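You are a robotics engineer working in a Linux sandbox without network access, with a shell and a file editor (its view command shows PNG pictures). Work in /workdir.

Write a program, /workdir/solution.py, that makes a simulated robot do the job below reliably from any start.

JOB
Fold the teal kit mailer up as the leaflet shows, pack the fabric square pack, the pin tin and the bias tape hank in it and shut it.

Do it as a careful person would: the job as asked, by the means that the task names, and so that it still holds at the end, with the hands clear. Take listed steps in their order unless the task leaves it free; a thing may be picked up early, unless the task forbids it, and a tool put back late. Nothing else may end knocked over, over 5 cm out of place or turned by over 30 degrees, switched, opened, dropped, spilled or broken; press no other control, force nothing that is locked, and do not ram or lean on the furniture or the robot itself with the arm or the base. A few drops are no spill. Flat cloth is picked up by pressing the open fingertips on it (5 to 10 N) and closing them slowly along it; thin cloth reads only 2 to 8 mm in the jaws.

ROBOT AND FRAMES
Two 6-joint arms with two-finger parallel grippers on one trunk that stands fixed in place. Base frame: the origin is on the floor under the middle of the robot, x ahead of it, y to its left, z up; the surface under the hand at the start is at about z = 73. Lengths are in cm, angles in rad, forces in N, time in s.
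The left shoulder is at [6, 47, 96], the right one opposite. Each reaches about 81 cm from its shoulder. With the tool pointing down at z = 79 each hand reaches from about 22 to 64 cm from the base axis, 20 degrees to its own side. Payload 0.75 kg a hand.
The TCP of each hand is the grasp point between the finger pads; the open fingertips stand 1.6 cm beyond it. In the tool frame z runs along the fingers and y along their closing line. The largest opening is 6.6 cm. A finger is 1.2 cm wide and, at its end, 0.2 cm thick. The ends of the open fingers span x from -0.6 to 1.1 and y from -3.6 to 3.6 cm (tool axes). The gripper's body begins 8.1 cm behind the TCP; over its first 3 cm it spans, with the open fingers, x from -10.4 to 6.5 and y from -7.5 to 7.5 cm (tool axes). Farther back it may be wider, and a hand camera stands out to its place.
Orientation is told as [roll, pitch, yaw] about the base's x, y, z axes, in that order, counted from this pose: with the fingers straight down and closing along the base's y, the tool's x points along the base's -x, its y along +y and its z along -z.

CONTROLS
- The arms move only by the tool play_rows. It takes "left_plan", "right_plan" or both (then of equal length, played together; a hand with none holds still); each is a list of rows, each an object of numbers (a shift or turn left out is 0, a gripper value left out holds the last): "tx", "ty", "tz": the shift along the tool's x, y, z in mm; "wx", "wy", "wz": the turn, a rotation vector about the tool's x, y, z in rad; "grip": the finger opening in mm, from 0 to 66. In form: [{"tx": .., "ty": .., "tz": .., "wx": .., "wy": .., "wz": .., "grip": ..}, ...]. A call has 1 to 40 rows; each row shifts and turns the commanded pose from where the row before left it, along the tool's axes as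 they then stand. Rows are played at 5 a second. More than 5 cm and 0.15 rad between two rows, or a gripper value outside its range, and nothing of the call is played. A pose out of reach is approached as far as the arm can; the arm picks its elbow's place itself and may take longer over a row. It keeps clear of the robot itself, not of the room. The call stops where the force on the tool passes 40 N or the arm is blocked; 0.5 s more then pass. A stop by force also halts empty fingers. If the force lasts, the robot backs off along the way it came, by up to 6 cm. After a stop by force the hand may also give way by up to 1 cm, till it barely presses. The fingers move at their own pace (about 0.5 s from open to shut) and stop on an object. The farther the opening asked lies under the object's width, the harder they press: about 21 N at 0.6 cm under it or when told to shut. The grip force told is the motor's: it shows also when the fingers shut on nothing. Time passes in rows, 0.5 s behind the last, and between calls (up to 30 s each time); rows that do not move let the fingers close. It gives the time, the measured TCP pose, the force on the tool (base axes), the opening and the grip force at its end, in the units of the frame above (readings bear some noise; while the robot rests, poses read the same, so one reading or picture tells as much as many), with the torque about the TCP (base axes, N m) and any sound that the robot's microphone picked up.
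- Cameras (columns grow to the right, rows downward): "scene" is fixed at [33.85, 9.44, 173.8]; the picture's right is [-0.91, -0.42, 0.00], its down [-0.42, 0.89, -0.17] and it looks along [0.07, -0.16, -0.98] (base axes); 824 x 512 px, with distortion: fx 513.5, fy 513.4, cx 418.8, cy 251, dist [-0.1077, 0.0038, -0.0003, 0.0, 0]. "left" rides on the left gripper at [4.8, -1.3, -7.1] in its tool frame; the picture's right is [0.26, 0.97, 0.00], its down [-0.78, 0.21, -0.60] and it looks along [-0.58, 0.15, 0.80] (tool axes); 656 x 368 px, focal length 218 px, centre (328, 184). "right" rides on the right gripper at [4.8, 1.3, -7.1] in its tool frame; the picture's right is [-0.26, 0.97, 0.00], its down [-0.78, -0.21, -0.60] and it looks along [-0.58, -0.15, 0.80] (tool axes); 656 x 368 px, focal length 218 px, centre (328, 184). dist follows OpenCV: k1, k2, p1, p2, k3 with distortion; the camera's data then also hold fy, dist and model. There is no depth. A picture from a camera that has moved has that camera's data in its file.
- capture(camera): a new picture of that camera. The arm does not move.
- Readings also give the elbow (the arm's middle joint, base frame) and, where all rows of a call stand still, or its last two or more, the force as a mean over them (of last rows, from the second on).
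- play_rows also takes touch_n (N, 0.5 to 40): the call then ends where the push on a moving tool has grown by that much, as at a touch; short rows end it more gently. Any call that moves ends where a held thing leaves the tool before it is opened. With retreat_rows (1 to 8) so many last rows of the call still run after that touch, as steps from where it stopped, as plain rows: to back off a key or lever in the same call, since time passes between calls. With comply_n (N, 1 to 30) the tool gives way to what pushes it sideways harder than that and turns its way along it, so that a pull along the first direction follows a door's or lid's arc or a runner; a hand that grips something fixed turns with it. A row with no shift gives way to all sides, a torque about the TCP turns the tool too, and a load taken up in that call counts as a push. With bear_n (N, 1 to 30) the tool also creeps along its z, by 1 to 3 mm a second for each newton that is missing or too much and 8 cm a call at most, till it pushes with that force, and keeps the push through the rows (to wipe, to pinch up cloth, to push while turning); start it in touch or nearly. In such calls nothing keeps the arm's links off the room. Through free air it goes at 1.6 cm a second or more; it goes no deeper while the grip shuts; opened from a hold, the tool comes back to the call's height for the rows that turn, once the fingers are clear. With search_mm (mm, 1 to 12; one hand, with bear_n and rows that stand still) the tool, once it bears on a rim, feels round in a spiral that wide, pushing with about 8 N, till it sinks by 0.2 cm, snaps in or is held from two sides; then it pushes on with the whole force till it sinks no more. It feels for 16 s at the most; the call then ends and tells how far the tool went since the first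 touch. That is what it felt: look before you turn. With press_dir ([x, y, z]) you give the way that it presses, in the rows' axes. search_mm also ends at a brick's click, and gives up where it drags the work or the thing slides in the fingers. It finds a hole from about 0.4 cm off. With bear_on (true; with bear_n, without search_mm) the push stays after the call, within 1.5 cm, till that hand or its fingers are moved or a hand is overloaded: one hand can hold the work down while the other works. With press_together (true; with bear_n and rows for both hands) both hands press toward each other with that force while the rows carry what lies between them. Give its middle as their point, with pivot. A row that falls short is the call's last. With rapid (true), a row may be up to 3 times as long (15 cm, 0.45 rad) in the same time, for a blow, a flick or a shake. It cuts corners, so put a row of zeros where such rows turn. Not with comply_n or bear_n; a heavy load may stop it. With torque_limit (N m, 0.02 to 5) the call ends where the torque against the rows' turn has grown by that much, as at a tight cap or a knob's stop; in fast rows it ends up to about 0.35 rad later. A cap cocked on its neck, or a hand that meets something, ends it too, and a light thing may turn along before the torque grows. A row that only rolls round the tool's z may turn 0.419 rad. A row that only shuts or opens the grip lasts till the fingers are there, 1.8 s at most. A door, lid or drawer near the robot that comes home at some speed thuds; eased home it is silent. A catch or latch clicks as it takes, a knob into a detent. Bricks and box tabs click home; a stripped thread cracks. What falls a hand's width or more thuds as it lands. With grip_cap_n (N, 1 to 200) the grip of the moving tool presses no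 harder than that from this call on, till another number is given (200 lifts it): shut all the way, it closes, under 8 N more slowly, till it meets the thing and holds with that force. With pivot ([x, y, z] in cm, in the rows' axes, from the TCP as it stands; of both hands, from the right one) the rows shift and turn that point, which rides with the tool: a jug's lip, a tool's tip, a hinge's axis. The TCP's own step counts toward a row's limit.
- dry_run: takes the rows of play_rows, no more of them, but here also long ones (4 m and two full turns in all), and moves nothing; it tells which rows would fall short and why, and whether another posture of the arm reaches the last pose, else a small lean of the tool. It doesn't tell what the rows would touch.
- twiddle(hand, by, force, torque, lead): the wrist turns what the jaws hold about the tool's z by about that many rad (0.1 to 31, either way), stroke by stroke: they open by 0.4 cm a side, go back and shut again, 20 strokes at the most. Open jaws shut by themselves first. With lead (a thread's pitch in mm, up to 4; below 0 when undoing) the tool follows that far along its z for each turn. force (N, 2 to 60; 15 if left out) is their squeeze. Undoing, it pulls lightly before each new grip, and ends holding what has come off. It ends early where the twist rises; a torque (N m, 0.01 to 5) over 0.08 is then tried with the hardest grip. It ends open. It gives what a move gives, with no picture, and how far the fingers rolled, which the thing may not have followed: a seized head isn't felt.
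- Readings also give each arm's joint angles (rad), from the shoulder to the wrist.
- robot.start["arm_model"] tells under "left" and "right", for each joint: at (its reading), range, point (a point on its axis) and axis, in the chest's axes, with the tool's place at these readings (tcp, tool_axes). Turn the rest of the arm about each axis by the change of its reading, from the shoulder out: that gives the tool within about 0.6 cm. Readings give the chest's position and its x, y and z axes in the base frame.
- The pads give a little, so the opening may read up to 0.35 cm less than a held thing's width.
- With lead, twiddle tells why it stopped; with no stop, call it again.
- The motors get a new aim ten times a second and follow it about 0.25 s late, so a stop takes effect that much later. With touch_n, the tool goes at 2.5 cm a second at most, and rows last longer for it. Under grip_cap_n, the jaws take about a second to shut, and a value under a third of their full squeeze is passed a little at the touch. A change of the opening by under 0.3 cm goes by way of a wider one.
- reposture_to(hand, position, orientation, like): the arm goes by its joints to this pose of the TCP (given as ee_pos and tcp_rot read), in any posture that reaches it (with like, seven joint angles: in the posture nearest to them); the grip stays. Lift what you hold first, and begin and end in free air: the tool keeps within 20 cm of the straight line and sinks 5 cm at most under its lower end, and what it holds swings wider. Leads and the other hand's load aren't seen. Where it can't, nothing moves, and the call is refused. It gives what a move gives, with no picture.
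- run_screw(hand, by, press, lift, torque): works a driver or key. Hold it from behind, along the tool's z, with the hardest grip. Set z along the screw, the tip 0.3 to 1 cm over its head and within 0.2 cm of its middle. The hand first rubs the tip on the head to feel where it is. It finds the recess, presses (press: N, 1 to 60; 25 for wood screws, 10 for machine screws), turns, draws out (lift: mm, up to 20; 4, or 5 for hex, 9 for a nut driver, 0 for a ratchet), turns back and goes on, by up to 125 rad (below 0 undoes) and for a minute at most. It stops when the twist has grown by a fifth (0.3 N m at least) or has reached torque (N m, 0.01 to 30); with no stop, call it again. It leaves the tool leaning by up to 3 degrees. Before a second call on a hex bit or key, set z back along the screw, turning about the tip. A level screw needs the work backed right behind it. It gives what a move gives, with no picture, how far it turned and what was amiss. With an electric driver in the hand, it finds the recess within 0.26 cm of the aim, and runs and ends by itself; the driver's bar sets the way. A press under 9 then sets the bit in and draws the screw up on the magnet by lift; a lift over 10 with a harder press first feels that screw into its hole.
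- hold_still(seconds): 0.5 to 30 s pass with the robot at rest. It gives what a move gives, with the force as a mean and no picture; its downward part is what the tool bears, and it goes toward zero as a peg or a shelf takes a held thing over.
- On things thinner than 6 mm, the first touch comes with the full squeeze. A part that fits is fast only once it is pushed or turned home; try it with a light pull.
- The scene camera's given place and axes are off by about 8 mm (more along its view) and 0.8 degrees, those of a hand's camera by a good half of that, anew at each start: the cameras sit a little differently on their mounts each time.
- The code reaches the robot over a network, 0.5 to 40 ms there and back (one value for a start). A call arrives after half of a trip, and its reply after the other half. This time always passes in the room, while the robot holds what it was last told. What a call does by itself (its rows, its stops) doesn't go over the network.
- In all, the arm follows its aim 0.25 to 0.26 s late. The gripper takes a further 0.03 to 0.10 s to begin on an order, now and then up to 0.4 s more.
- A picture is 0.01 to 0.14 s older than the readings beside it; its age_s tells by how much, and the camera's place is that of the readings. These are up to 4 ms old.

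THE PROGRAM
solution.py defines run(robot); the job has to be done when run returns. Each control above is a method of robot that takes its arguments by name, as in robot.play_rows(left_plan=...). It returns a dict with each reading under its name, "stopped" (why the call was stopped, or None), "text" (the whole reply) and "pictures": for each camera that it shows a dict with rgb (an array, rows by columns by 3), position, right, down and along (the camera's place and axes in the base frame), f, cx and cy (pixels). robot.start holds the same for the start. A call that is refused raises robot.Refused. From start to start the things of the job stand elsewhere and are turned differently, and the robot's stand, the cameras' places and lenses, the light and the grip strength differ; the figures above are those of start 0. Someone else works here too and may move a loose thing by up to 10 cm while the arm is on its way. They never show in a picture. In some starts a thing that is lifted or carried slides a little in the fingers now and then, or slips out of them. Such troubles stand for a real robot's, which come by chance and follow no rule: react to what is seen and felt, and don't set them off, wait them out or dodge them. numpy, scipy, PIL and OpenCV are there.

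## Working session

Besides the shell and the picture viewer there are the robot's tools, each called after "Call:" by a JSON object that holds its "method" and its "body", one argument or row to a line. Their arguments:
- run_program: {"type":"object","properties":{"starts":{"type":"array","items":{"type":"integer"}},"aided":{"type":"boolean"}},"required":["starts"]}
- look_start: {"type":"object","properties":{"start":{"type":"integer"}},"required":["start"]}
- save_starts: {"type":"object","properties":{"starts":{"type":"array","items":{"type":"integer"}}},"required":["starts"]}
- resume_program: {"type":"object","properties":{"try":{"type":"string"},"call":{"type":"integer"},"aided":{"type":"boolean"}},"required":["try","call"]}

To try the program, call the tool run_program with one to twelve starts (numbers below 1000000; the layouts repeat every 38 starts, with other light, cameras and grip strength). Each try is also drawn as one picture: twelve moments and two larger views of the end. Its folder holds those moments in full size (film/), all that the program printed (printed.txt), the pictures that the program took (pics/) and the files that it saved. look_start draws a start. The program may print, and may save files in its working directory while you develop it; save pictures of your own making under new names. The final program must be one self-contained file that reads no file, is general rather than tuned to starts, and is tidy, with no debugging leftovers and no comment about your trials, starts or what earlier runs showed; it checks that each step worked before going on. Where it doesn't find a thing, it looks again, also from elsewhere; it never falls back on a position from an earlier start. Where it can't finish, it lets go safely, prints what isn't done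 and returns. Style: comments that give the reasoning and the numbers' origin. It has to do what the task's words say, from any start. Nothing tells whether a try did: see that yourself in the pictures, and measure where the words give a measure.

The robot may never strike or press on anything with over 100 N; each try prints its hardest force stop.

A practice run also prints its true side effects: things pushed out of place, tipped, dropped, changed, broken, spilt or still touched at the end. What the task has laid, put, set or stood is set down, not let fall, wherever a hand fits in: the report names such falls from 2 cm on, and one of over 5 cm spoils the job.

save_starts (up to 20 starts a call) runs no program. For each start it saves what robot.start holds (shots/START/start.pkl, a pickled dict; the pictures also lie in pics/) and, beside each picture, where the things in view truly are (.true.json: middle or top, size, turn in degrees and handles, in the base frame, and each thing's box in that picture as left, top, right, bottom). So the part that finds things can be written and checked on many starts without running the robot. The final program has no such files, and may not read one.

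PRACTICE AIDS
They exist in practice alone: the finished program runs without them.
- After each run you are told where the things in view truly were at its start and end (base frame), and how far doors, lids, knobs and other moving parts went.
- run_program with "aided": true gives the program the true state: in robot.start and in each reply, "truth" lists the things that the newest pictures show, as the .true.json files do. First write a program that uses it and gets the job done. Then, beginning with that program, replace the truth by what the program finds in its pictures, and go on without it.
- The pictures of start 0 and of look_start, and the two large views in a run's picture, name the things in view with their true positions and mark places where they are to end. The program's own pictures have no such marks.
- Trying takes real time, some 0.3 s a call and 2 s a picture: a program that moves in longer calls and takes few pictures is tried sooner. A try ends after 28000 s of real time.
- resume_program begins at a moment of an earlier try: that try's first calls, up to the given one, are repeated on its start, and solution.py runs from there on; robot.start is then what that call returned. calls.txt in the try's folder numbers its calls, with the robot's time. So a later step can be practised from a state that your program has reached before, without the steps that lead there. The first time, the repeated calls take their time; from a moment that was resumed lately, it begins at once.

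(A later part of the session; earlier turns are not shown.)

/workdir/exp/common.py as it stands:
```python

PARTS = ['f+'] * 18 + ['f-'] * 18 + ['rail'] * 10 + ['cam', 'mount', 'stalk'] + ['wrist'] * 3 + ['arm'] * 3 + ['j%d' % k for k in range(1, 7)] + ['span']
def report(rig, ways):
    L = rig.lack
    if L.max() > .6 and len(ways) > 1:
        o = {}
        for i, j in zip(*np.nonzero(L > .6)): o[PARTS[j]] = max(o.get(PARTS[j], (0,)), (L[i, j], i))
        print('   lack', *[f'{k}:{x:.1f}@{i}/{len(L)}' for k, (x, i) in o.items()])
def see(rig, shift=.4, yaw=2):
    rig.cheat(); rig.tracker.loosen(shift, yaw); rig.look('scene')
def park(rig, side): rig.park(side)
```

Call:
{"method": "resume_program", "body": {
  "try": "057_start12",
  "call": 76,
  "aided": true
}}

```text
start 12: the program ran to its end; ended at 505 s after 105 calls; force stops 0; side effects: kit box front is still touched; kit box right side is still touched; kit box right inner is still touched; picture: runs/060_start12/film.png
truly, at the start (base frame, cm): teal kit mailer middle [38.2, -12.3, 73.1], turned -102.0 degrees; fabric square pack middle [55.6, 26.0, 74.2], turned 121.0 degrees; teal kit mailer inside top [38.6, -12.4, 73.3], turned -102.0 degrees; pin tin middle [48.5, 22.8, 74.2], turned 112.0 degrees; bias tape hank middle [42.2, 18.7, 74.2], turned 120.0 degrees; teal kit mailer front wall middle [29.6, -10.5, 73.1], turned to 0.0 degrees (shut 90.0, open 0.0); notions tray middle [49.0, 22.6, 73.6], turned 117.0 degrees; teal kit mailer left front ear middle [32.1, 0.7, 73.1], turned to -0.0 degrees (shut 90.0, open 0.0); teal kit mailer left outer wall middle [40.8, -0.1, 73.1], turned to -0.0 degrees (shut 90.0, open 0.0); teal kit mailer right front ear middle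 [27.3, -21.7, 73.1], turned to -0.0 degrees (shut 90.0, open 0.0); teal kit mailer left inner wall middle [42.3, 6.6, 73.1], turned to 0.0 degrees (shut 90.0, open 0.0); teal kit mailer back wall middle [46.8, -14.2, 73.1], turned to -0.0 degrees (shut 90.0, open 0.0); teal kit mailer right outer wall middle [35.5, -24.6, 73.1], turned to -0.0 degrees (shut 90.0, open 0.0); teal kit mailer left wall top middle [41.6, 3.3, 73.1], turned to 0.0 degrees (shut 90.0, open 0.0); teal kit mailer left back ear middle [49.1, -2.9, 73.1], turned to 0.0 degrees (shut 90.0, open 0.0); teal kit mailer right wall top middle [34.8, -28.0, 73.1], turned to 0.0 degrees (shut 90.0, open 0.0)
truly, at the end (base frame, cm): teal kit mailer middle [36.6, -15.0, 73.1], turned -95.0 degrees; fabric square pack middle [55.6, 26.0, 74.2], turned 121.0 degrees; teal kit mailer inside top [37.0, -15.0, 73.3], turned -95.0 degrees; pin tin middle [48.5, 22.8, 74.2], turned 112.0 degrees; bias tape hank middle [42.2, 18.7, 74.2], turned 120.0 degrees; teal kit mailer right inner wall middle [36.0, -22.1, 77.6], turned to 113.9 degrees (shut 90.0, open 0.0); teal kit mailer right wall top middle [35.9, -24.1, 79.8], turned to 27.9 degrees (shut 90.0, open 0.0); teal kit mailer right outer wall middle [35.8, -24.3, 76.3], turned to 89.5 degrees (shut 90.0, open 0.0); teal kit mailer front wall middle [31.0, -14.5, 76.3], turned to 89.6 degrees (shut 90.0, open 0.0); teal kit mailer right front ear middle [32.7, -23.7, 76.2], turned to 89.5 degrees (shut 90.0, open 0.0); teal kit mailer right back ear middle [40.1, -24.3, 76.8], turned to 89.3 degrees (shut 90.0, open 0.0); teal kit mailer back wall middle [43.2, -15.5, 76.2], turned to 72.0 degrees (shut 90.0, open 0.0); teal kit mailer right lid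 wing middle [44.6, -26.1, 84.5], turned to 10.3 degrees (shut 90.0, open 0.0); teal kit mailer left back ear middle [41.6, -5.9, 76.8], turned to 80.3 degrees (shut 90.0, open 0.0); teal kit mailer left outer wall middle [37.7, -2.5, 73.2], turned to 0.2 degrees (shut 90.0, open 0.0); teal kit mailer lid middle [45.9, -15.7, 84.4], turned to 0.3 degrees (shut 90.0, open 0.0)
truly, parts that move: teal kit mailer front wall turns from 90 (shut) to 0 (open) degrees: 0 at the start, 0 to 139.7 on the way, 89.6 at the end; teal kit mailer left front ear turns from 90 (shut) to 0 (open) degrees: -0 at the start, -6.7 to 127.4 on the way, 74.7 at the end; teal kit mailer left outer wall turns from 90 (shut) to 0 (open) degrees: -0 at the start, -0.8 to 0.2 on the way, 0.2 at the end; teal kit mailer right front ear turns from 90 (shut) to 0 (open) degrees: -0 at the start, -6.7 to 89.6 on the way, 89.5 at the end; teal kit mailer left inner wall turns from 90 (shut) to 0 (open) degrees: 0 at the start, 0 to 31.5 on the way, 30.4 at the end; teal kit mailer back wall turns from 90 (shut) to 0 (open) degrees: -0 at the start, -0 to 80.5 on the way, 72 at the end; teal kit mailer right outer wall turns from 90 (shut) to 0 (open) degrees: -0 at the start, -0.1 to 90.1 on the way, 89.5 at the end; teal kit mailer left wall top turns from 90 (shut) to 0 (open) degrees: 0 at the start, -0.8 to 0.1 on the way, -0.4 at the end
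 RW=9 / |36.6 -15.0 0.1 y-6 t0| F=90 B=78 RW=10 RI=32 
== held call 136
141 look s 212 0.96 [ 36.4 -14.8  -5.6] F=90 B=74 LBE=80 LI=31 RI=33 RW=9 / |36.5 -15.1 0.1 y-6 t0| F=89 LI=30 LBE=80 B=73 
== back call 141
146 look s 203 0.98 [ 36.4 -15.   -5.7] F=90 B=74 LFE=75 LBE=80 LI=31 RI=32 RW=9 / |36.5 -15.1 0.1 y-6 t0| F=90 LFE=75 LI=30 LBE=80 B=73 
== front call 146
159 look s 262 0.93 [ 36.3 -14.9  -5.4] F=88 B=72 LFE=75 LBE=80 LI=31 RBE=78 RI=32 RW=9 / |36.5 -15.1 0.1 y-6 t0| F=90 RFE=78 RI=32 RBE=78 LBE=80 B=71 RW=10 
== ears call 159
160 r -1.3,-23.6,3.8 e -0.1,-0.0,0.1 F -4,-1,5 g3.41 H 1,-1,14 
161 r -0.6,-19.1,2.8 e 0.1,0.0,-0.0 F 5,-1,-2 g0.21 H 0,-2,12 RI=36 
162 r -0.7,-17.7,6.2 e -0.0,-0.1,-0.2 F -2,-1,-9 g0.21 H 1,-1,13 RI=31 RO=24 
163 r -0.6,-12.8,10.2 e 0.1,-0.3,-0.1 F -7,-9,4 g0.21 H 1,-2,12 RI=19 RO=64 RFE=87 
164 r -0.6,-9.6,10.9 e 0.1,-0.2,0.1 F -6,-7,4 g0.21 H 1,-1,12 RI=12 RT=-3 RO=85 RFE=89 RBE=88 
166 r -0.5,-17.3,13.4 e 0.2,-0.1,0.1 F -1,-0,-6 g2.99 H 1,-1,14 RI=23 RT=-1 RFE=86 RO=47 RBE=78 
167 look s 273 0.96 [ 36.3 -14.8  -5.3] F=85 B=72 LFE=75 LBE=80 LI=31 RFE=86 RBE=78 RO=46 RI=22 RW=9 / |36.5 -15.1 0.1 y-6 t0| F=90 RI=23 LBE=80 RW=10 RFE=86 B=71 RO=47 RBE=78 
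== raised call 167
168 r -1.2,-20.2,10.2 e -0.2,0.2,0.0 F 2,-1,3 g6.21 H 1,-0,13 
169 r -0.7,-17.9,8.3 e 0.0,0.0,-0.1 F -4,-0,5 g6.21 H 0,-0,12 
170 r -0.7,-16.3,8.9 e -0.0,-0.0,-0.1 F 6,-1,-8 g6.21 H 1,-1,14 
171 r -0.5,-11.1,10.6 e 0.2,-0.0,-0.1 F -3,-2,-7 g6.19 H 1,-1,12 RI=33 RT=2 RO=69 RFE=88 RBE=81 
172 r -0.4,-7.2,9.9 e 0.3,-0.2,0.0 F -5,-4,4 g6.22 H 2,0,12 RT=5 RI=47 RO=86 RBE=88 
173 r -0.4,-5.7,8.2 e 0.3,-0.1,0.2 F -4,-3,4 g6.22 H 2,-1,12 RT=11 RI=69 RO=90 RFE=90 
174 r -0.6,-5.4,6.3 e 0.1,0.2,0.1 F -2,-1,-4 g5.14 H 1,-1,13 RT=13 RI=93 
175 r -0.3,-6.0,4.7 e 0.4,0.3,0.1 F -3,-3,4 g3.52 H 1,0,12 RI=122 RT=10 RBE=90 
176 r -0.2,-6.5,4.4 e 0.5,0.6,0.8 F -10,-9,19 g3.00 H 1,-1,12 RI=119 RT=19 
177 r -0.3,-6.8,4.2 e 0.4,0.8,1.0 F -9,-9,23 g2.90 H 1,-1,12 |36.6 -14.9 0.0 y-5 t0| RI=115 RT=27 
178 r -0.3,-7.1,4.2 e 0.4,1.1,1.1 F 2,10,7 g2.91 H 1,-0,13 
179 look r 19 0.83 [ 36.3 -14.8  -5.3] F=90 B=72 LFE=75 LBE=80 LI=31 RFE=86 RBE=78 RO=46 RI=22 RW=9 / |36.6 -14.9 0.0 y-5 t0| RI=114 RT=28 RO=90 F=90 RFE=90 RBE=89 B=72 RW=10 LBE=80 
180 r -0.3,-7.2,4.2 e 0.4,1.0,1.0 F 1,9,7 g2.91 H 0,0,14 
181 look r 20 0.87 [ 36.5 -14.7  -5.2] F=90 B=72 LFE=75 LBE=80 LI=31 RFE=86 RBE=79 RO=46 RI=22 RW=9 / |36.6 -15.0 0.0 y-5 t0| RI=114 RT=28 RO=90 F=90 RFE=90 RBE=89 B=72 RW=10 LBE=80
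```

```bash
cd /workdir; ls; wc -l src/*.py exp/common.py exp/e26.py; ls runs/060_start12/pics | tail -20
```

```text
an
build.py
dev
exp
pics
runs
shots
solution.py
src
start0
tmp
  116 src/a_geom.py
  101 src/b_model.py
  257 src/c_vision.py
  103 src/d_arms.py
  120 src/e_plan.py
  113 src/f_rig.py
  263 src/g_fold.py
   15 src/w_tmp.py
   69 src/x_dev.py
   11 exp/common.py
   23 exp/e26.py
 1191 total
151_scene.json
151_scene.png
163_scene.json
163_scene.png
171_scene.json
171_scene.png
174_scene.json
174_scene.png
180_scene.json
180_scene.png
185_scene.json
185_scene.png
200_scene.json
200_scene.png
208_scene.json
208_scene.png
220_right.json
220_right.png
222_right.json
222_right.png
```

```bash
cd /workdir; cat src/a_geom.py src/b_model.py
```

```text
from dataclasses import dataclass, field, replace
from functools import partial

import cv2
import numpy as np
from scipy.ndimage import map_coordinates
from scipy.spatial.distance import cdist
from scipy.spatial.transform import Rotation

# ---------------------------------------------------------------- geometry

X, Y, Z = np.eye(3)
SIDES = {'left': 1, 'right': -1}
OTHER = {'left': 'right', 'right': 'left'}


def vec(*numbers):
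    return np.array(numbers, float)


def unit(v):
    return v / np.linalg.norm(v)


def sind(degrees):
    return np.sin(np.radians(degrees))


def cosd(degrees):
    return np.cos(np.radians(degrees))


def spin(rotvec):
    """Rotation matrix of a rotation vector (rad)."""
    return cv2.Rodrigues(np.array(rotvec, float))[0]


def turn(axis, degrees):
    return spin(np.radians(degrees) * axis)


def rotvec_of(matrix):
    return Rotation.from_matrix(matrix).as_rotvec()


def attitude(yaw=0, du=0, dv=0):
    """Tool axes: fingers down and closing along the second axis, turned by yaw,
    then leaned so that the hand's body moves du and dv degrees along the first two axes."""
    return spin(np.radians([-dv, du, 0])) @ turn(Z, yaw) @ np.diag([-1., 1., -1.])


# ---------------------------------------------------------------- arm kinematics

# Link sizes as robot.start['arm_model'] gives them (cm). The model's third joint is a dummy.
UPPER_ARM, FOREARM, HAND = vec(5.955, 0, 30), 30., 20.
# The usable ranges. Near the straight elbow (0.196) and wrist (0) small moves need wild joint turns,
# and the shoulder keeps 0.05 in reserve for pressing.
JOINT_LOW = vec(-3., -1.8, .55, -3., .2, -3.)
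JOINT_HIGH = vec(3., 1.17, 3.05, 3., 2.15, 3.)
JOINT_RESERVE, LONGEST_SPAN = .08, 59.3
LINK_TO_TOOL = np.array([[0, 0, 1.], [0, 1, 0], [-1, 0, 0]])


def shoulder(side):
    return vec(6, 47 * SIDES[side], 96)


def read_joints(side, reading):
    """The six joint angles, signed so that both arms share one model."""
    q = np.array(reading[side + '_joint angles'])[[0, 1, 3, 4, 5, 6]]
    return q * [-1, 1, 1, -1, 1, -1] if side == 'left' else q


def forward(side, q):
    """TCP, tool axes, and a point on and the direction of each joint's axis."""
    base = spin(q[0] * Z)
    upper = base @ spin(q[1] * Y)
    fore = upper @ spin((q[2] - np.pi / 2) * Y)
    rolled = fore @ spin(q[3] * X)
    hand = rolled @ spin(q[4] * Y)
    top = shoulder(side)
    elbow = top + upper @ UPPER_ARM
    wrist = elbow + FOREARM * fore[:, 0]
    points = np.array([top, top, elbow, wrist, wrist, wrist])
    axes = np.array([Z, base[:, 1], base[:, 1], fore[:, 0], rolled[:, 1], hand[:, 0]])
    return wrist + HAND * hand[:, 0], hand @ spin(q[5] * X) @ LINK_TO_TOOL, points, axes


def inverse(side, tcp, axes, near=None):
    """Joint angles for a tool pose; of the wrist's two solutions the one closer to near."""
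    wrist = tcp - HAND * axes[:, 2] - shoulder(side)
    upper = np.linalg.norm(UPPER_ARM)
    span = min(np.linalg.norm(wrist), upper + FOREARM - 1e-3)
    azimuth = np.arctan2(wrist[1], wrist[0])
    slope = np.arctan2(wrist[2], np.hypot(*wrist[:2]))
    upper_slope = slope + np.arccos((upper ** 2 + span ** 2 - FOREARM ** 2) / (2 * upper * span))
    fore_slope = slope - np.arccos((FOREARM ** 2 + span ** 2 - upper ** 2) / (2 * FOREARM * span))
    fore = spin(azimuth * Z) @ spin(-fore_slope * Y)
    along = fore.T @ axes[:, 2]
    pitch, roll = np.arccos(np.clip(along[0], -1, 1)), np.arctan2(along[1], -along[2])
    across = (fore @ spin(roll * X) @ spin(pitch * Y)).T @ axes[:, 1]
    lift = np.arctan2(UPPER_ARM[2], UPPER_ARM[0]) - upper_slope
    q = vec(azimuth, lift, np.pi / 2 - fore_slope - lift, roll, pitch, np.arctan2(across[2], across[1]))
    if near is None:
        return q
    flipped = q * [1, 1, 1, 1, -1, 1] + [0, 0, 0, np.pi, 0, np.pi]
    return min((near + (k - near + np.pi) % (2 * np.pi) - np.pi for k in (q, flipped)),
               key=lambda k: np.abs(k - near).sum())


def joint_margin(side, tcp, axes):
    """How far (rad) the tightest joint is from its limit at this pose; below 0 is out of reach."""
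    q = inverse(side, tcp, axes)
    return min((q - JOINT_LOW).min(), (JOINT_HIGH - q).min())


# ---------------------------------------------------------------- the mailer's shape

# Mailer frame: origin on the table under the middle of the base, u toward the lid, v to the left.
# The outlines (cm) were measured on the flat blank. The creases lie in the card's middle plane.
TABLE_Z, CARD = 73., .3


class Panel:
    def __init__(self, name, parent, hinge, outward, outline):
        self.name, self.parent = name, parent
        self.hinge, self.outward = vec(*hinge, CARD / 2), vec(*outward, 0)
        self.axis = np.cross(self.outward, Z)  # a positive angle folds the panel up
        corners = np.array([(u, v, CARD / 2) for u, v in outline])
        if np.cross(corners[1] - corners[0], corners[2] - corners[1])[2] < 0:
            corners = corners[::-1]
        self.corners = corners
        self.edges = np.roll(corners, -1, 0) - corners
        self.normals = np.array([unit(np.cross(edge, Z)) for edge in self.edges])

    def on_crease(self, *points):
        return self.parent and all(abs((p - self.hinge) @ self.outward) < .01 for p in points)


def make_panels():
    def both(half):
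        return half + [(u, -v) for u, v in reversed(half)]

    panels = [Panel('base', None, (0, 0), (1, 0), both([(-5.65, 9.3), (5.65, 9.3)])),
              Panel('front', 'base', (-5.65, 0), (-1, 0), both([(-11.85, 9), (-5.65, 9)])),
              Panel('back', 'base', (5.65, 0), (1, 0), both([(5.65, 9), (12, 9)])),
              Panel('lid', 'back', (12, 0), (1, 0), both([(12, 8.2), (23.05, 8.2)])),
              Panel('tuck', 'lid', (23.05, 0), (1, 0),
                    both([(23.05, 7.75), (26.55, 7.75), (27.65, 7.45), (28.45, 6.65), (28.75, 5.55)]))]
    for side, s in SIDES.items():
        for name, parent, crease, outline in (
                ('front ear', 'front', 9, [(-11.65, 9), (-11.52, 11.65), (-10.17, 14.13),
                                           (-6.35, 14.13), (-6, 13.8), (-6, 9)]),
                ('back ear', 'back', 9, [(11.75, 9), (11.6, 11.7), (10.2, 14.13),
                                         (6.35, 14.13), (6, 13.8), (6, 9)]),
                ('outer', 'base', 9.3, [(-5.77, 9.3), (-5.77, 15.65), (5.77, 15.65), (5.77, 9.3)]),
                ('top', side + ' outer', 15.65, [(-5.35, 15.65), (-5.33, 16.4), (5.33, 16.4), (5.35, 15.65)]),
                ('inner', side + ' top', 16.4, [(-5.33, 16.4), (-5.02, 22.37), (5.02, 22.37), (5.33, 16.4)]),
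                ('wing', 'lid', 8.2, [(12.25, 8.2), (12.7, 9.6), (13.4, 10.7), (14.4, 11.7), (15.6, 12.65),
                                      (17, 13.57), (20.5, 13.57), (22.38, 8.2)])):
            panels.append(Panel(f'{side} {name}', parent, (0, s * crease), (0, s), [(u, s * v) for u, v in outline]))
    return panels


PANELS = make_panels()
INDEX = {panel.name: i for i, panel in enumerate(PANELS)}


def lineage(i):
    """The panel's number and those of all panels between it and the base."""
    return [i] + lineage(INDEX[PANELS[i].parent]) if i else []


CARRIED_BY = np.array([[j in lineage(i) for j in range(len(PANELS))] for i in range(len(PANELS))])


def edge_samples(step=.4):
    """Points on all cut edges and creases: panel, place, outward normal, and whether it is a cut."""
    samples = []
    for i, panel in enumerate(PANELS):
        children = [p for p in PANELS if p.parent == panel.name]
        for start, edge, normal in zip(panel.corners, panel.edges, panel.normals):
            if any(child.on_crease(start, start + edge) for child in children):
                continue
            count = max(1, int(np.linalg.norm(edge) / step))
            for point in start + np.outer((np.arange(count) + .5) / count, edge):
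                in_notch = point[0] < -11 and abs(point[1]) < 1.3
                on_tab = abs(point[1]) > 22.3 and 1.8 < abs(point[0]) < 4.1
                if panel.on_crease(start, start + edge):
                    samples += [(i, point, normal, False), (i, point, -normal, False)]
                elif not in_notch and not on_tab:
                    samples.append((i, point, normal, True))
    return [np.array(column) for column in zip(*samples)]


def place_panels(origin, axes, angles):
    """Rotation and shift that take each panel from the flat blank to its place."""
    rotations, shifts = [axes], [origin]
    for panel, angle in zip(PANELS[1:], angles[1:]):
        parent = INDEX[panel.parent]
        rotation = rotations[parent] @ turn(panel.axis, angle)
        rotations.append(rotation)
        shifts.append(shifts[parent] + (rotations[parent] - rotation) @ panel.hinge)
    return np.array(rotations), np.array(shifts)


def cast_rays(placed, eye, points, grow=0.):
    """For each panel and point: where the ray from the eye meets the panel (1 = at the point), or inf."""
    hits = []
    for panel, rotation, shift in zip(PANELS, *placed):
        start, ways = (eye - shift) @ rotation, (points - eye) @ rotation
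        t = (CARD / 2 - start[2]) / (ways[:, 2] + 1e-12)
        beyond = (start + t[:, None] * ways) @ panel.normals.T - (panel.corners * panel.normals).sum(1)
        hits.append(np.where((t > 0) & (beyond.max(1) < grow), t, np.inf))
    return np.array(hits)
```

```bash
cd /workdir; cat src/g_fold.py
```

```text
# ---------------------------------------------------------------- fingers on panels

WIDE = 6.2  # an opening that leaves the fingers room to give either way


def finger(sign, grip):
    """The end of one finger's pad; with sign 0, the middle between both."""
    return TIP + Y * sign * grip / 2


def tip_drop(axes):
    """How far the lowest corner of a fingertip, 1.2 by 0.2 cm, lies under its middle."""
    return .55 * abs(axes[2, 0]) + .2 * abs(axes[2, 1])


def rest_after(peak):
    """Where a crease comes to rest after being bent to this angle, as measured on ears and walls."""
    return max(0., .6 * (peak - 16.5))


def between(first, last, step):
    return np.linspace(first, last, 2 + int(abs(last - first) / step))


def spot(rig, name, flat, folds={}):
    """A point of a panel and the panel's axes in the mailer's frame, with some creases changed."""
    rotations, shifts = place_panels(np.zeros(3), np.eye(3), with_folds(rig.tracker.angles(), folds))
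    return rotations[INDEX[name]] @ vec(*flat) + shifts[INDEX[name]], rotations[INDEX[name]]


def drawn_back(way, distance):
    return way.but(point=way.point - distance * way.axes[:, 2], push=(0, 0, 0))


def graze(rig, way, name, flat, gap=0.):
    """The waypoint whose working finger, with its tip over this point of a panel, lies against its outer face."""
    point, axes = spot(rig, name, (*flat, 0), way.folds)
    depth = np.arange(0, 6.6, .1)[:, None]
    outline = np.vstack([np.hstack([k * (.55 + .34 * depth), sign * (.2 + .4 * depth), -depth])
                         for k in (1, -1) for sign in ((np.sign(way.at[1]), 0) if way.at[1] else (1, -1))])
    outline = outline @ way.axes.T @ axes
    over = ((outline + (*flat, 0)) @ RIM_NORMALS[INDEX[name]].T - RIM_OFFSETS[INDEX[name]]).max(1) < 0
    aside = unit(axes[:, 2] - (axes[:, 2] @ way.axes[:, 2]) * way.axes[:, 2])
    return way.but(point=point - outline[over | (np.tile(depth[:, 0], 4) == 0), 2].max() * axes[:, 2] - gap * aside)


def push_ways(rig, side, name, table, driven=None, grip=SHUT, sign=0):
    """A fingertip goes behind a panel, takes it round to a peak angle and lets it come back: two lists of waypoints.
    Each row of the table gives an angle of the driven crease, the point of the panel, and the hand's attitude."""
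    driven, table = driven or name, np.array(table, float)
    start, peak = rig.tracker.angle(driven), table[-1, 0]
    rest = max(start, rest_after(peak))
    out = [(start, 1.), *((angle, 0.) for angle in between(start, peak, 12))]
    steps = [*out, *((angle, 0.) for angle in between(peak, rest, 20)[1:]), (rest, 1.)]
    rows = [[np.interp(angle, table[:, 0], column) for column in table.T[1:]] for angle, _ in steps]
    ways = [Way((0, 0, 0), attitude(*row[2:]), grip, finger(sign, grip), folds={driven: angle}, touching=(name,))
            for (angle, _), row in zip(steps, rows)]
    for planned in (False, True):
        ways = rig.plan(side, ways, rig.spheres(OTHER[side])) if planned else ways
        ways = [graze(rig, way, name, row[:2], gap) for way, row, (_, gap) in zip(ways, rows, steps)]
    return [drawn_back(ways[0], 4), *ways[:len(out)]], [*ways[len(out):], drawn_back(ways[-1], 5)]


def bend(rig, side, out, back, seconds):
    """Card creeps: a crease that is held at its peak for a while springs back less."""
    rig.reach(side, out[0])
    for first in range(1, len(out), rig.chunk):
        rig.move(side, *out[first:first + rig.chunk], step=1.2)
    rig.take(rig.robot.hold_still(seconds=seconds))
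    rig.move(side, *back, step=1.2, free=True)


def let_go(rig, side, grip=None, distance=3.):
    point, axes = rig.where(side, meant=True)
    rig.move(side, Way(point), *[Way(point, grip=grip)] * 3, Way(point - distance * axes[:, 2]), step=1.2, free=True)


def lift(rig, side, name, along, upright, width, tilt=52):
    """Raise a panel that lies flat or nearly so. One fingertip presses just behind the crease, the other finger
    closes on the panel's cut edge, and the hand tilts about the crease. Friction takes the edge along."""
    panel, start = PANELS[INDEX[name]], rig.tracker.angle(name)
    ajar = start > 10
    setback = min(.4, (OPEN - width * cosd(start)) / 2 - .05)
    span = width * cosd(start) + setback + .15 * ajar
    # On a flat panel the outer tip must reach down to the table; an edge that is ajar stands higher on its pad.
    level = 0. if ajar else -np.degrees(CARD / span)
    point = panel.hinge + along * np.abs(panel.axis) - setback * panel.outward + (CARD / 2 + tip_drop(upright)) * Z
    inner, opening = -np.sign(upright[:, 1] @ panel.outward), min(OPEN, span + .5)
    down = Way(point, turn(panel.axis, level) @ upright, opening, finger(inner, opening))
    rig.reach(side, drawn_back(down, 2 + width * sind(start)), drawn_back(down, .8))
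    rig.look(side)
    rig.move(side, drawn_back(down, .5), free=True)
    rig.move(side, down, down.but(push=-16 * Z), step=.4)
    for cap in (9, 12, 15):  # the tips' own friction may stall the jaws short of the edge
        rig.move(side, *[down.but(push=-16 * Z, grip=SHUT)] * 5, grip_cap_n=cap + 3 * ajar)
        if rig.width(side) < span + .1:
            break
    at = finger(inner, rig.width(side))
    pivot = rig.where(side, at, meant=True)[0]
    back = rest_after(start + tilt) - start + 5
    rig.move(side, *[Way(pivot, turn(panel.axis, angle) @ upright, SHUT, at, -16 * Z)
                     for angle in (*between(level, tilt, 5), *between(tilt, back, 10))], grip_cap_n=9 + 3 * ajar)
    end = Way(pivot, grip=OPEN, at=finger(inner, OPEN), axes=turn(panel.axis, back) @ upright)
    rig.move(side, drawn_back(end, .3), drawn_back(end, .3), drawn_back(end, 5), grip_cap_n=200, free=True)


def moved_with(rig, way, pose):
    """Where a waypoint gets to, in the mailer's present frame, if it rides with the mailer to this pose."""
    origin, basis = rig.tracker.frame()
    rotation = basis.T @ turn(Z, pose[2])
    return way.but(point=basis.T @ (vec(*pose[:2], origin[2]) - origin) + rotation @ way.point, axes=rotation @ way.axes)


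def carry(rig, side, pose, press):
    """Slide the mailer to a pose by a hand that has hold of it. It slips a little, so look and go on."""
    for _ in range(4):
        start = rig.tracker.pose()
        way = Way(*rig.where(side, meant=True), push=-press * Z)
        rig.move(side, *[moved_with(rig, way, start + share * (pose - start)) for share in np.linspace(0, 1, 7)[1:]], step=1)
        rig.tracker.state[Tracker.POSE.start + np.array([0, 1, 5])] = start + .85 * (pose - start)
        rig.tracker.loosen(.3 + .15 * np.linalg.norm((pose - start)[:2]), 2 + .3 * abs(pose - start)[2])
        rig.look('scene')
        if np.all(np.abs(rig.tracker.pose() - pose) < (.5, .5, 2.5)):
            break


def drag(rig, pose):
    """The pads grip the card better than the table does, so two fingertips on the base take the blank along."""
    way = Way((0, -3, CARD), attitude(0, 0, 0), WIDE)
    rig.reach('right', drawn_back(way, 1))
    rig.move('right', way, way.but(push=-10 * Z), step=.5)
    carry(rig, 'right', vec(*pose), 10)
    let_go(rig, 'right')


def hold_down(rig, u, v, grip):
    """Two left fingertips press the blank on the table."""
    axes = attitude(90, 0, 31)
    way = Way((u, v, CARD + tip_drop(axes)), axes, grip)
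    rig.reach('left', drawn_back(way, 5), drawn_back(way, 1))
    rig.move('left', way, way.but(push=-18 * Z), step=.5)


def wall_grip(side):
    s = SIDES[side]
    return Way((-5.65, 3 * s, 3.6), attitude(-90 * s, 0, 30 * s), SHUT, push=-8 * Z, folds={'front': 90}, touching=('front',))


def hold_wall(rig, side):
    """Pinch the front wall from above. That holds the mailer down and still, and keeps the wall upright."""
    way = wall_grip(side)
    fork = way.but(point=way.point - 2.5 * cosd(rig.tracker.angle('front')) * X, grip=4., push=(0, 0, 0))
    rig.reach(side, drawn_back(fork, 5.5))
    rig.move(side, fork, *[way.but(grip=grip, push=(0, 0, 0)) for grip in (2.5, 1.2, SHUT, SHUT)], way, step=1.2)


def on_wing(rig, side, back, wing, slant, grip=SHUT, out=3.3, below=0.):
    """The hand along a wing, with the end of its rear finger so far out from the wing's crease and below its middle plane."""
    s = SIDES[side]
    point, axes = spot(rig, f'{side} wing', (16.8 + out / 2, s * (8.2 + out), CARD / 2 - below),
                       {'back': back, 'lid': 0, f'{side} wing': wing})
    return Way(point, axes @ turn(Z, -s * slant) @ attitude(180, 0, 90 * s), grip, finger(-s, grip))


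def swing_lid(rig, peak, seconds):
    """The back wall has no free edge, so the right hand pinches the raised wing and takes wall and lid up as one."""
    start, wing = rig.tracker.angle('back'), rig.tracker.angle('right wing')
    way = partial(on_wing, rig, 'right', slant=10 if start < 15 else 30)

    def carried(back):  # level with the table the hand must lean down to the wing, and past upright up to it
        return way(back, np.interp(back, (0, 70, 135), (35, 15, -5)))

    if start < 15:
        flat, wing = way(0, 35, grip=OPEN), 35
        rig.reach('right', flat.but(point=(18.5, -16, 3)))
        rig.move('right', *(flat.but(point=(18.5, v, .35)) for v in (-15, -11.6)),
                 *(way(1, wing, grip=grip, below=.25 * grip) for grip in (5, 3.5, 2, 1)), step=1)
    else:
        rig.reach('right', way(start, wing, grip=4, out=8, below=2))
        rig.move('right', *(way(start, wing, grip=grip, below=grip / 2) for grip in (4, 2)), step=1.2)
    rest = rest_after(peak) + 5
    rig.move('right', *[way(start + 1, wing)] * 3)
    rig.move('right', *map(carried, between(start + 5, peak, 7)), step=1.5)
    rig.take(rig.robot.hold_still(seconds=seconds))
    rig.move('right', *map(carried, between(peak, rest, 10)), step=2)
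    rig.tracker.expect('back', rest, 6)
    let_go(rig, 'right', 4, 5)


def hold_lid(rig, side):
    """Pinch wing and lid together and stand the back wall upright. That keeps the back ears low, under the rolls."""
    start, wing = rig.tracker.angle('back'), rig.tracker.angle(f'{side} wing')
    way, below = partial(on_wing, rig, side, slant=25), 2.5 - 2.5 * sind(wing)
    rig.reach(side, way(start, 0, grip=5, out=8, below=below))
    rig.move(side, way(start, 0, grip=5, out=-1, below=below), way(start, 0, grip=2.5, out=-1, below=below / 2),
             *(way(back, 0, out=-1) for back in (start, start, *between(start, 89, 6))), step=1.2)
    rig.move(side, way(89, 0, out=-1).but(push=-8 * Z))
    rig.tracker.expect('back', 89, 3)


def front_wall_ways(rig):
    return push_ways(rig, 'right', 'front', [(35, -10.9, -2.5, 90, 0, -10), (90, -10.3, -2.5, 90, -5, -10),
                                             (146, -10.3, -2.5, 90, -18, -10)], grip=3.6, sign=1)


def ear_ways(rig, side, wall):
    s = SIDES[side]
    if wall == 'front':
        table = [(0, -9, 13, -90, -8, 35), (70, -9, 13, -70, -5, 35), (138, -9, 13, -40, 5, 35)]
    else:
        table = [(0, 6.7, 13.1, -90, 27, 35), (50, 6.7, 13.1, -70, 18, 35), (80, 7.5, 13.1, -55, 0, 38), (135, 7.7, 13.1, -55, -22, 35)]
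    return push_ways(rig, side, f'{side} {wall} ear', [(a, u, s * v, s * yaw, du, s * dv) for a, u, v, yaw, du, dv in table])


# ---------------------------------------------------------------- the rolled side walls

class Roll:
    """The side flap is a chain of three panels: outer wall, top strip and inner wall."""
    LENGTH = 5.97  # of the inner wall

    def __init__(self, rig, side, slant=-7):
        self.rig, self.side, self.s = rig, side, SIDES[side]
        self.names = tuple(f'{side} {part}' for part in ('outer', 'top', 'inner'))
        self.upright = turn(Y, slant) @ attitude()
        self.inside = -np.sign(self.upright[1, 1]) * self.s  # which finger is the nearer to the mailer's middle

    def way(self, angles, distance, lean, grip, sign=0, height=0., press=0.):
        """A fingertip at this distance along the inner wall and this height off its middle plane."""
        folds = dict(zip(self.names, angles))
        point = spot(self.rig, self.names[2], (-.7, self.s * (16.4 + distance), CARD / 2 + height), folds)[0]
        return Way(point, turn(X, -self.s * lean) @ self.upright, grip, finger(sign, grip), -press * Z, folds, self.names)

    def raise_ways(self, peak=88):
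        """Pinch the inner wall and carry the outer wall up by it."""
        outer, top, inner = map(self.rig.tracker.angle, self.names)
        start, rest = max(38, outer + top + inner), rest_after(peak) + 5

        def pinched(angle, grip=SHUT, distance=3.6):
            total = max(start, np.interp(angle, (0, 50, 88), (38, 70, 92)))
            return self.way((angle, 0, total - angle), distance, 90 - total, grip)

        fork = self.way((outer, top, inner), 4, 90 - start, 3.4, -self.inside, -1.2)
        return ([drawn_back(fork, 4), fork, *(pinched(outer + 3, grip) for grip in (2, 1, SHUT, SHUT)),
                 *map(pinched, between(outer + 8, peak, 10))],
                [*map(pinched, between(peak, rest, 15)), *[pinched(rest, 3.)] * 2, pinched(rest, 3., 8.5)])

    def fork(self, angles, distance, lean, gap=0., room=0.):
        """One fingertip on the inner wall's back, the other finger behind the outer wall."""
        way = self.way(angles, distance, lean, WIDE, self.inside, -CARD / 2 - .1 - gap)
        corners = [spot(self.rig, name, (0, self.s * v, CARD / 2), way.folds)[0]
                   for name, v in zip(self.names, (9.3, 15.65, 16.4))]
        profile = np.vstack([np.linspace(*corners[:2], 60), corners[2]]) - way.point
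        along = unit(way.axes[:, 2] * [0, 1, 1])
        widths = -self.inside * profile[profile @ along < 0] @ way.axes[:, 1]
        grip = min(WIDE, widths.max(initial=0) + CARD / 2 + room) if len(widths) else WIDE
        return way.but(grip=grip, at=finger(self.inside, grip))

    def roll_ways(self):
        outer, top, inner = map(self.rig.tracker.angle, self.names)
        return [self.fork(*row) for row in (
            ((outer, top, inner), 4.3, 55, 2, 3), ((outer, top, inner), 4.3, 55, .3, 3), ((65, 0, 45), 4.3, 52, 0, 3),
            ((81, 2, 62), 4.3, 48, 0, 2), ((85, 4, 85), 4.3, 42, 0, 1), ((86, 6, 105), 4.3, 32, 0, .3), ((87, 10, 125), 4.2, 18),
            ((88, 25, 130), 4.2, 5), ((88, 55, 112), 4, 0), ((89, 80, 98), 3.5, 0))]
```

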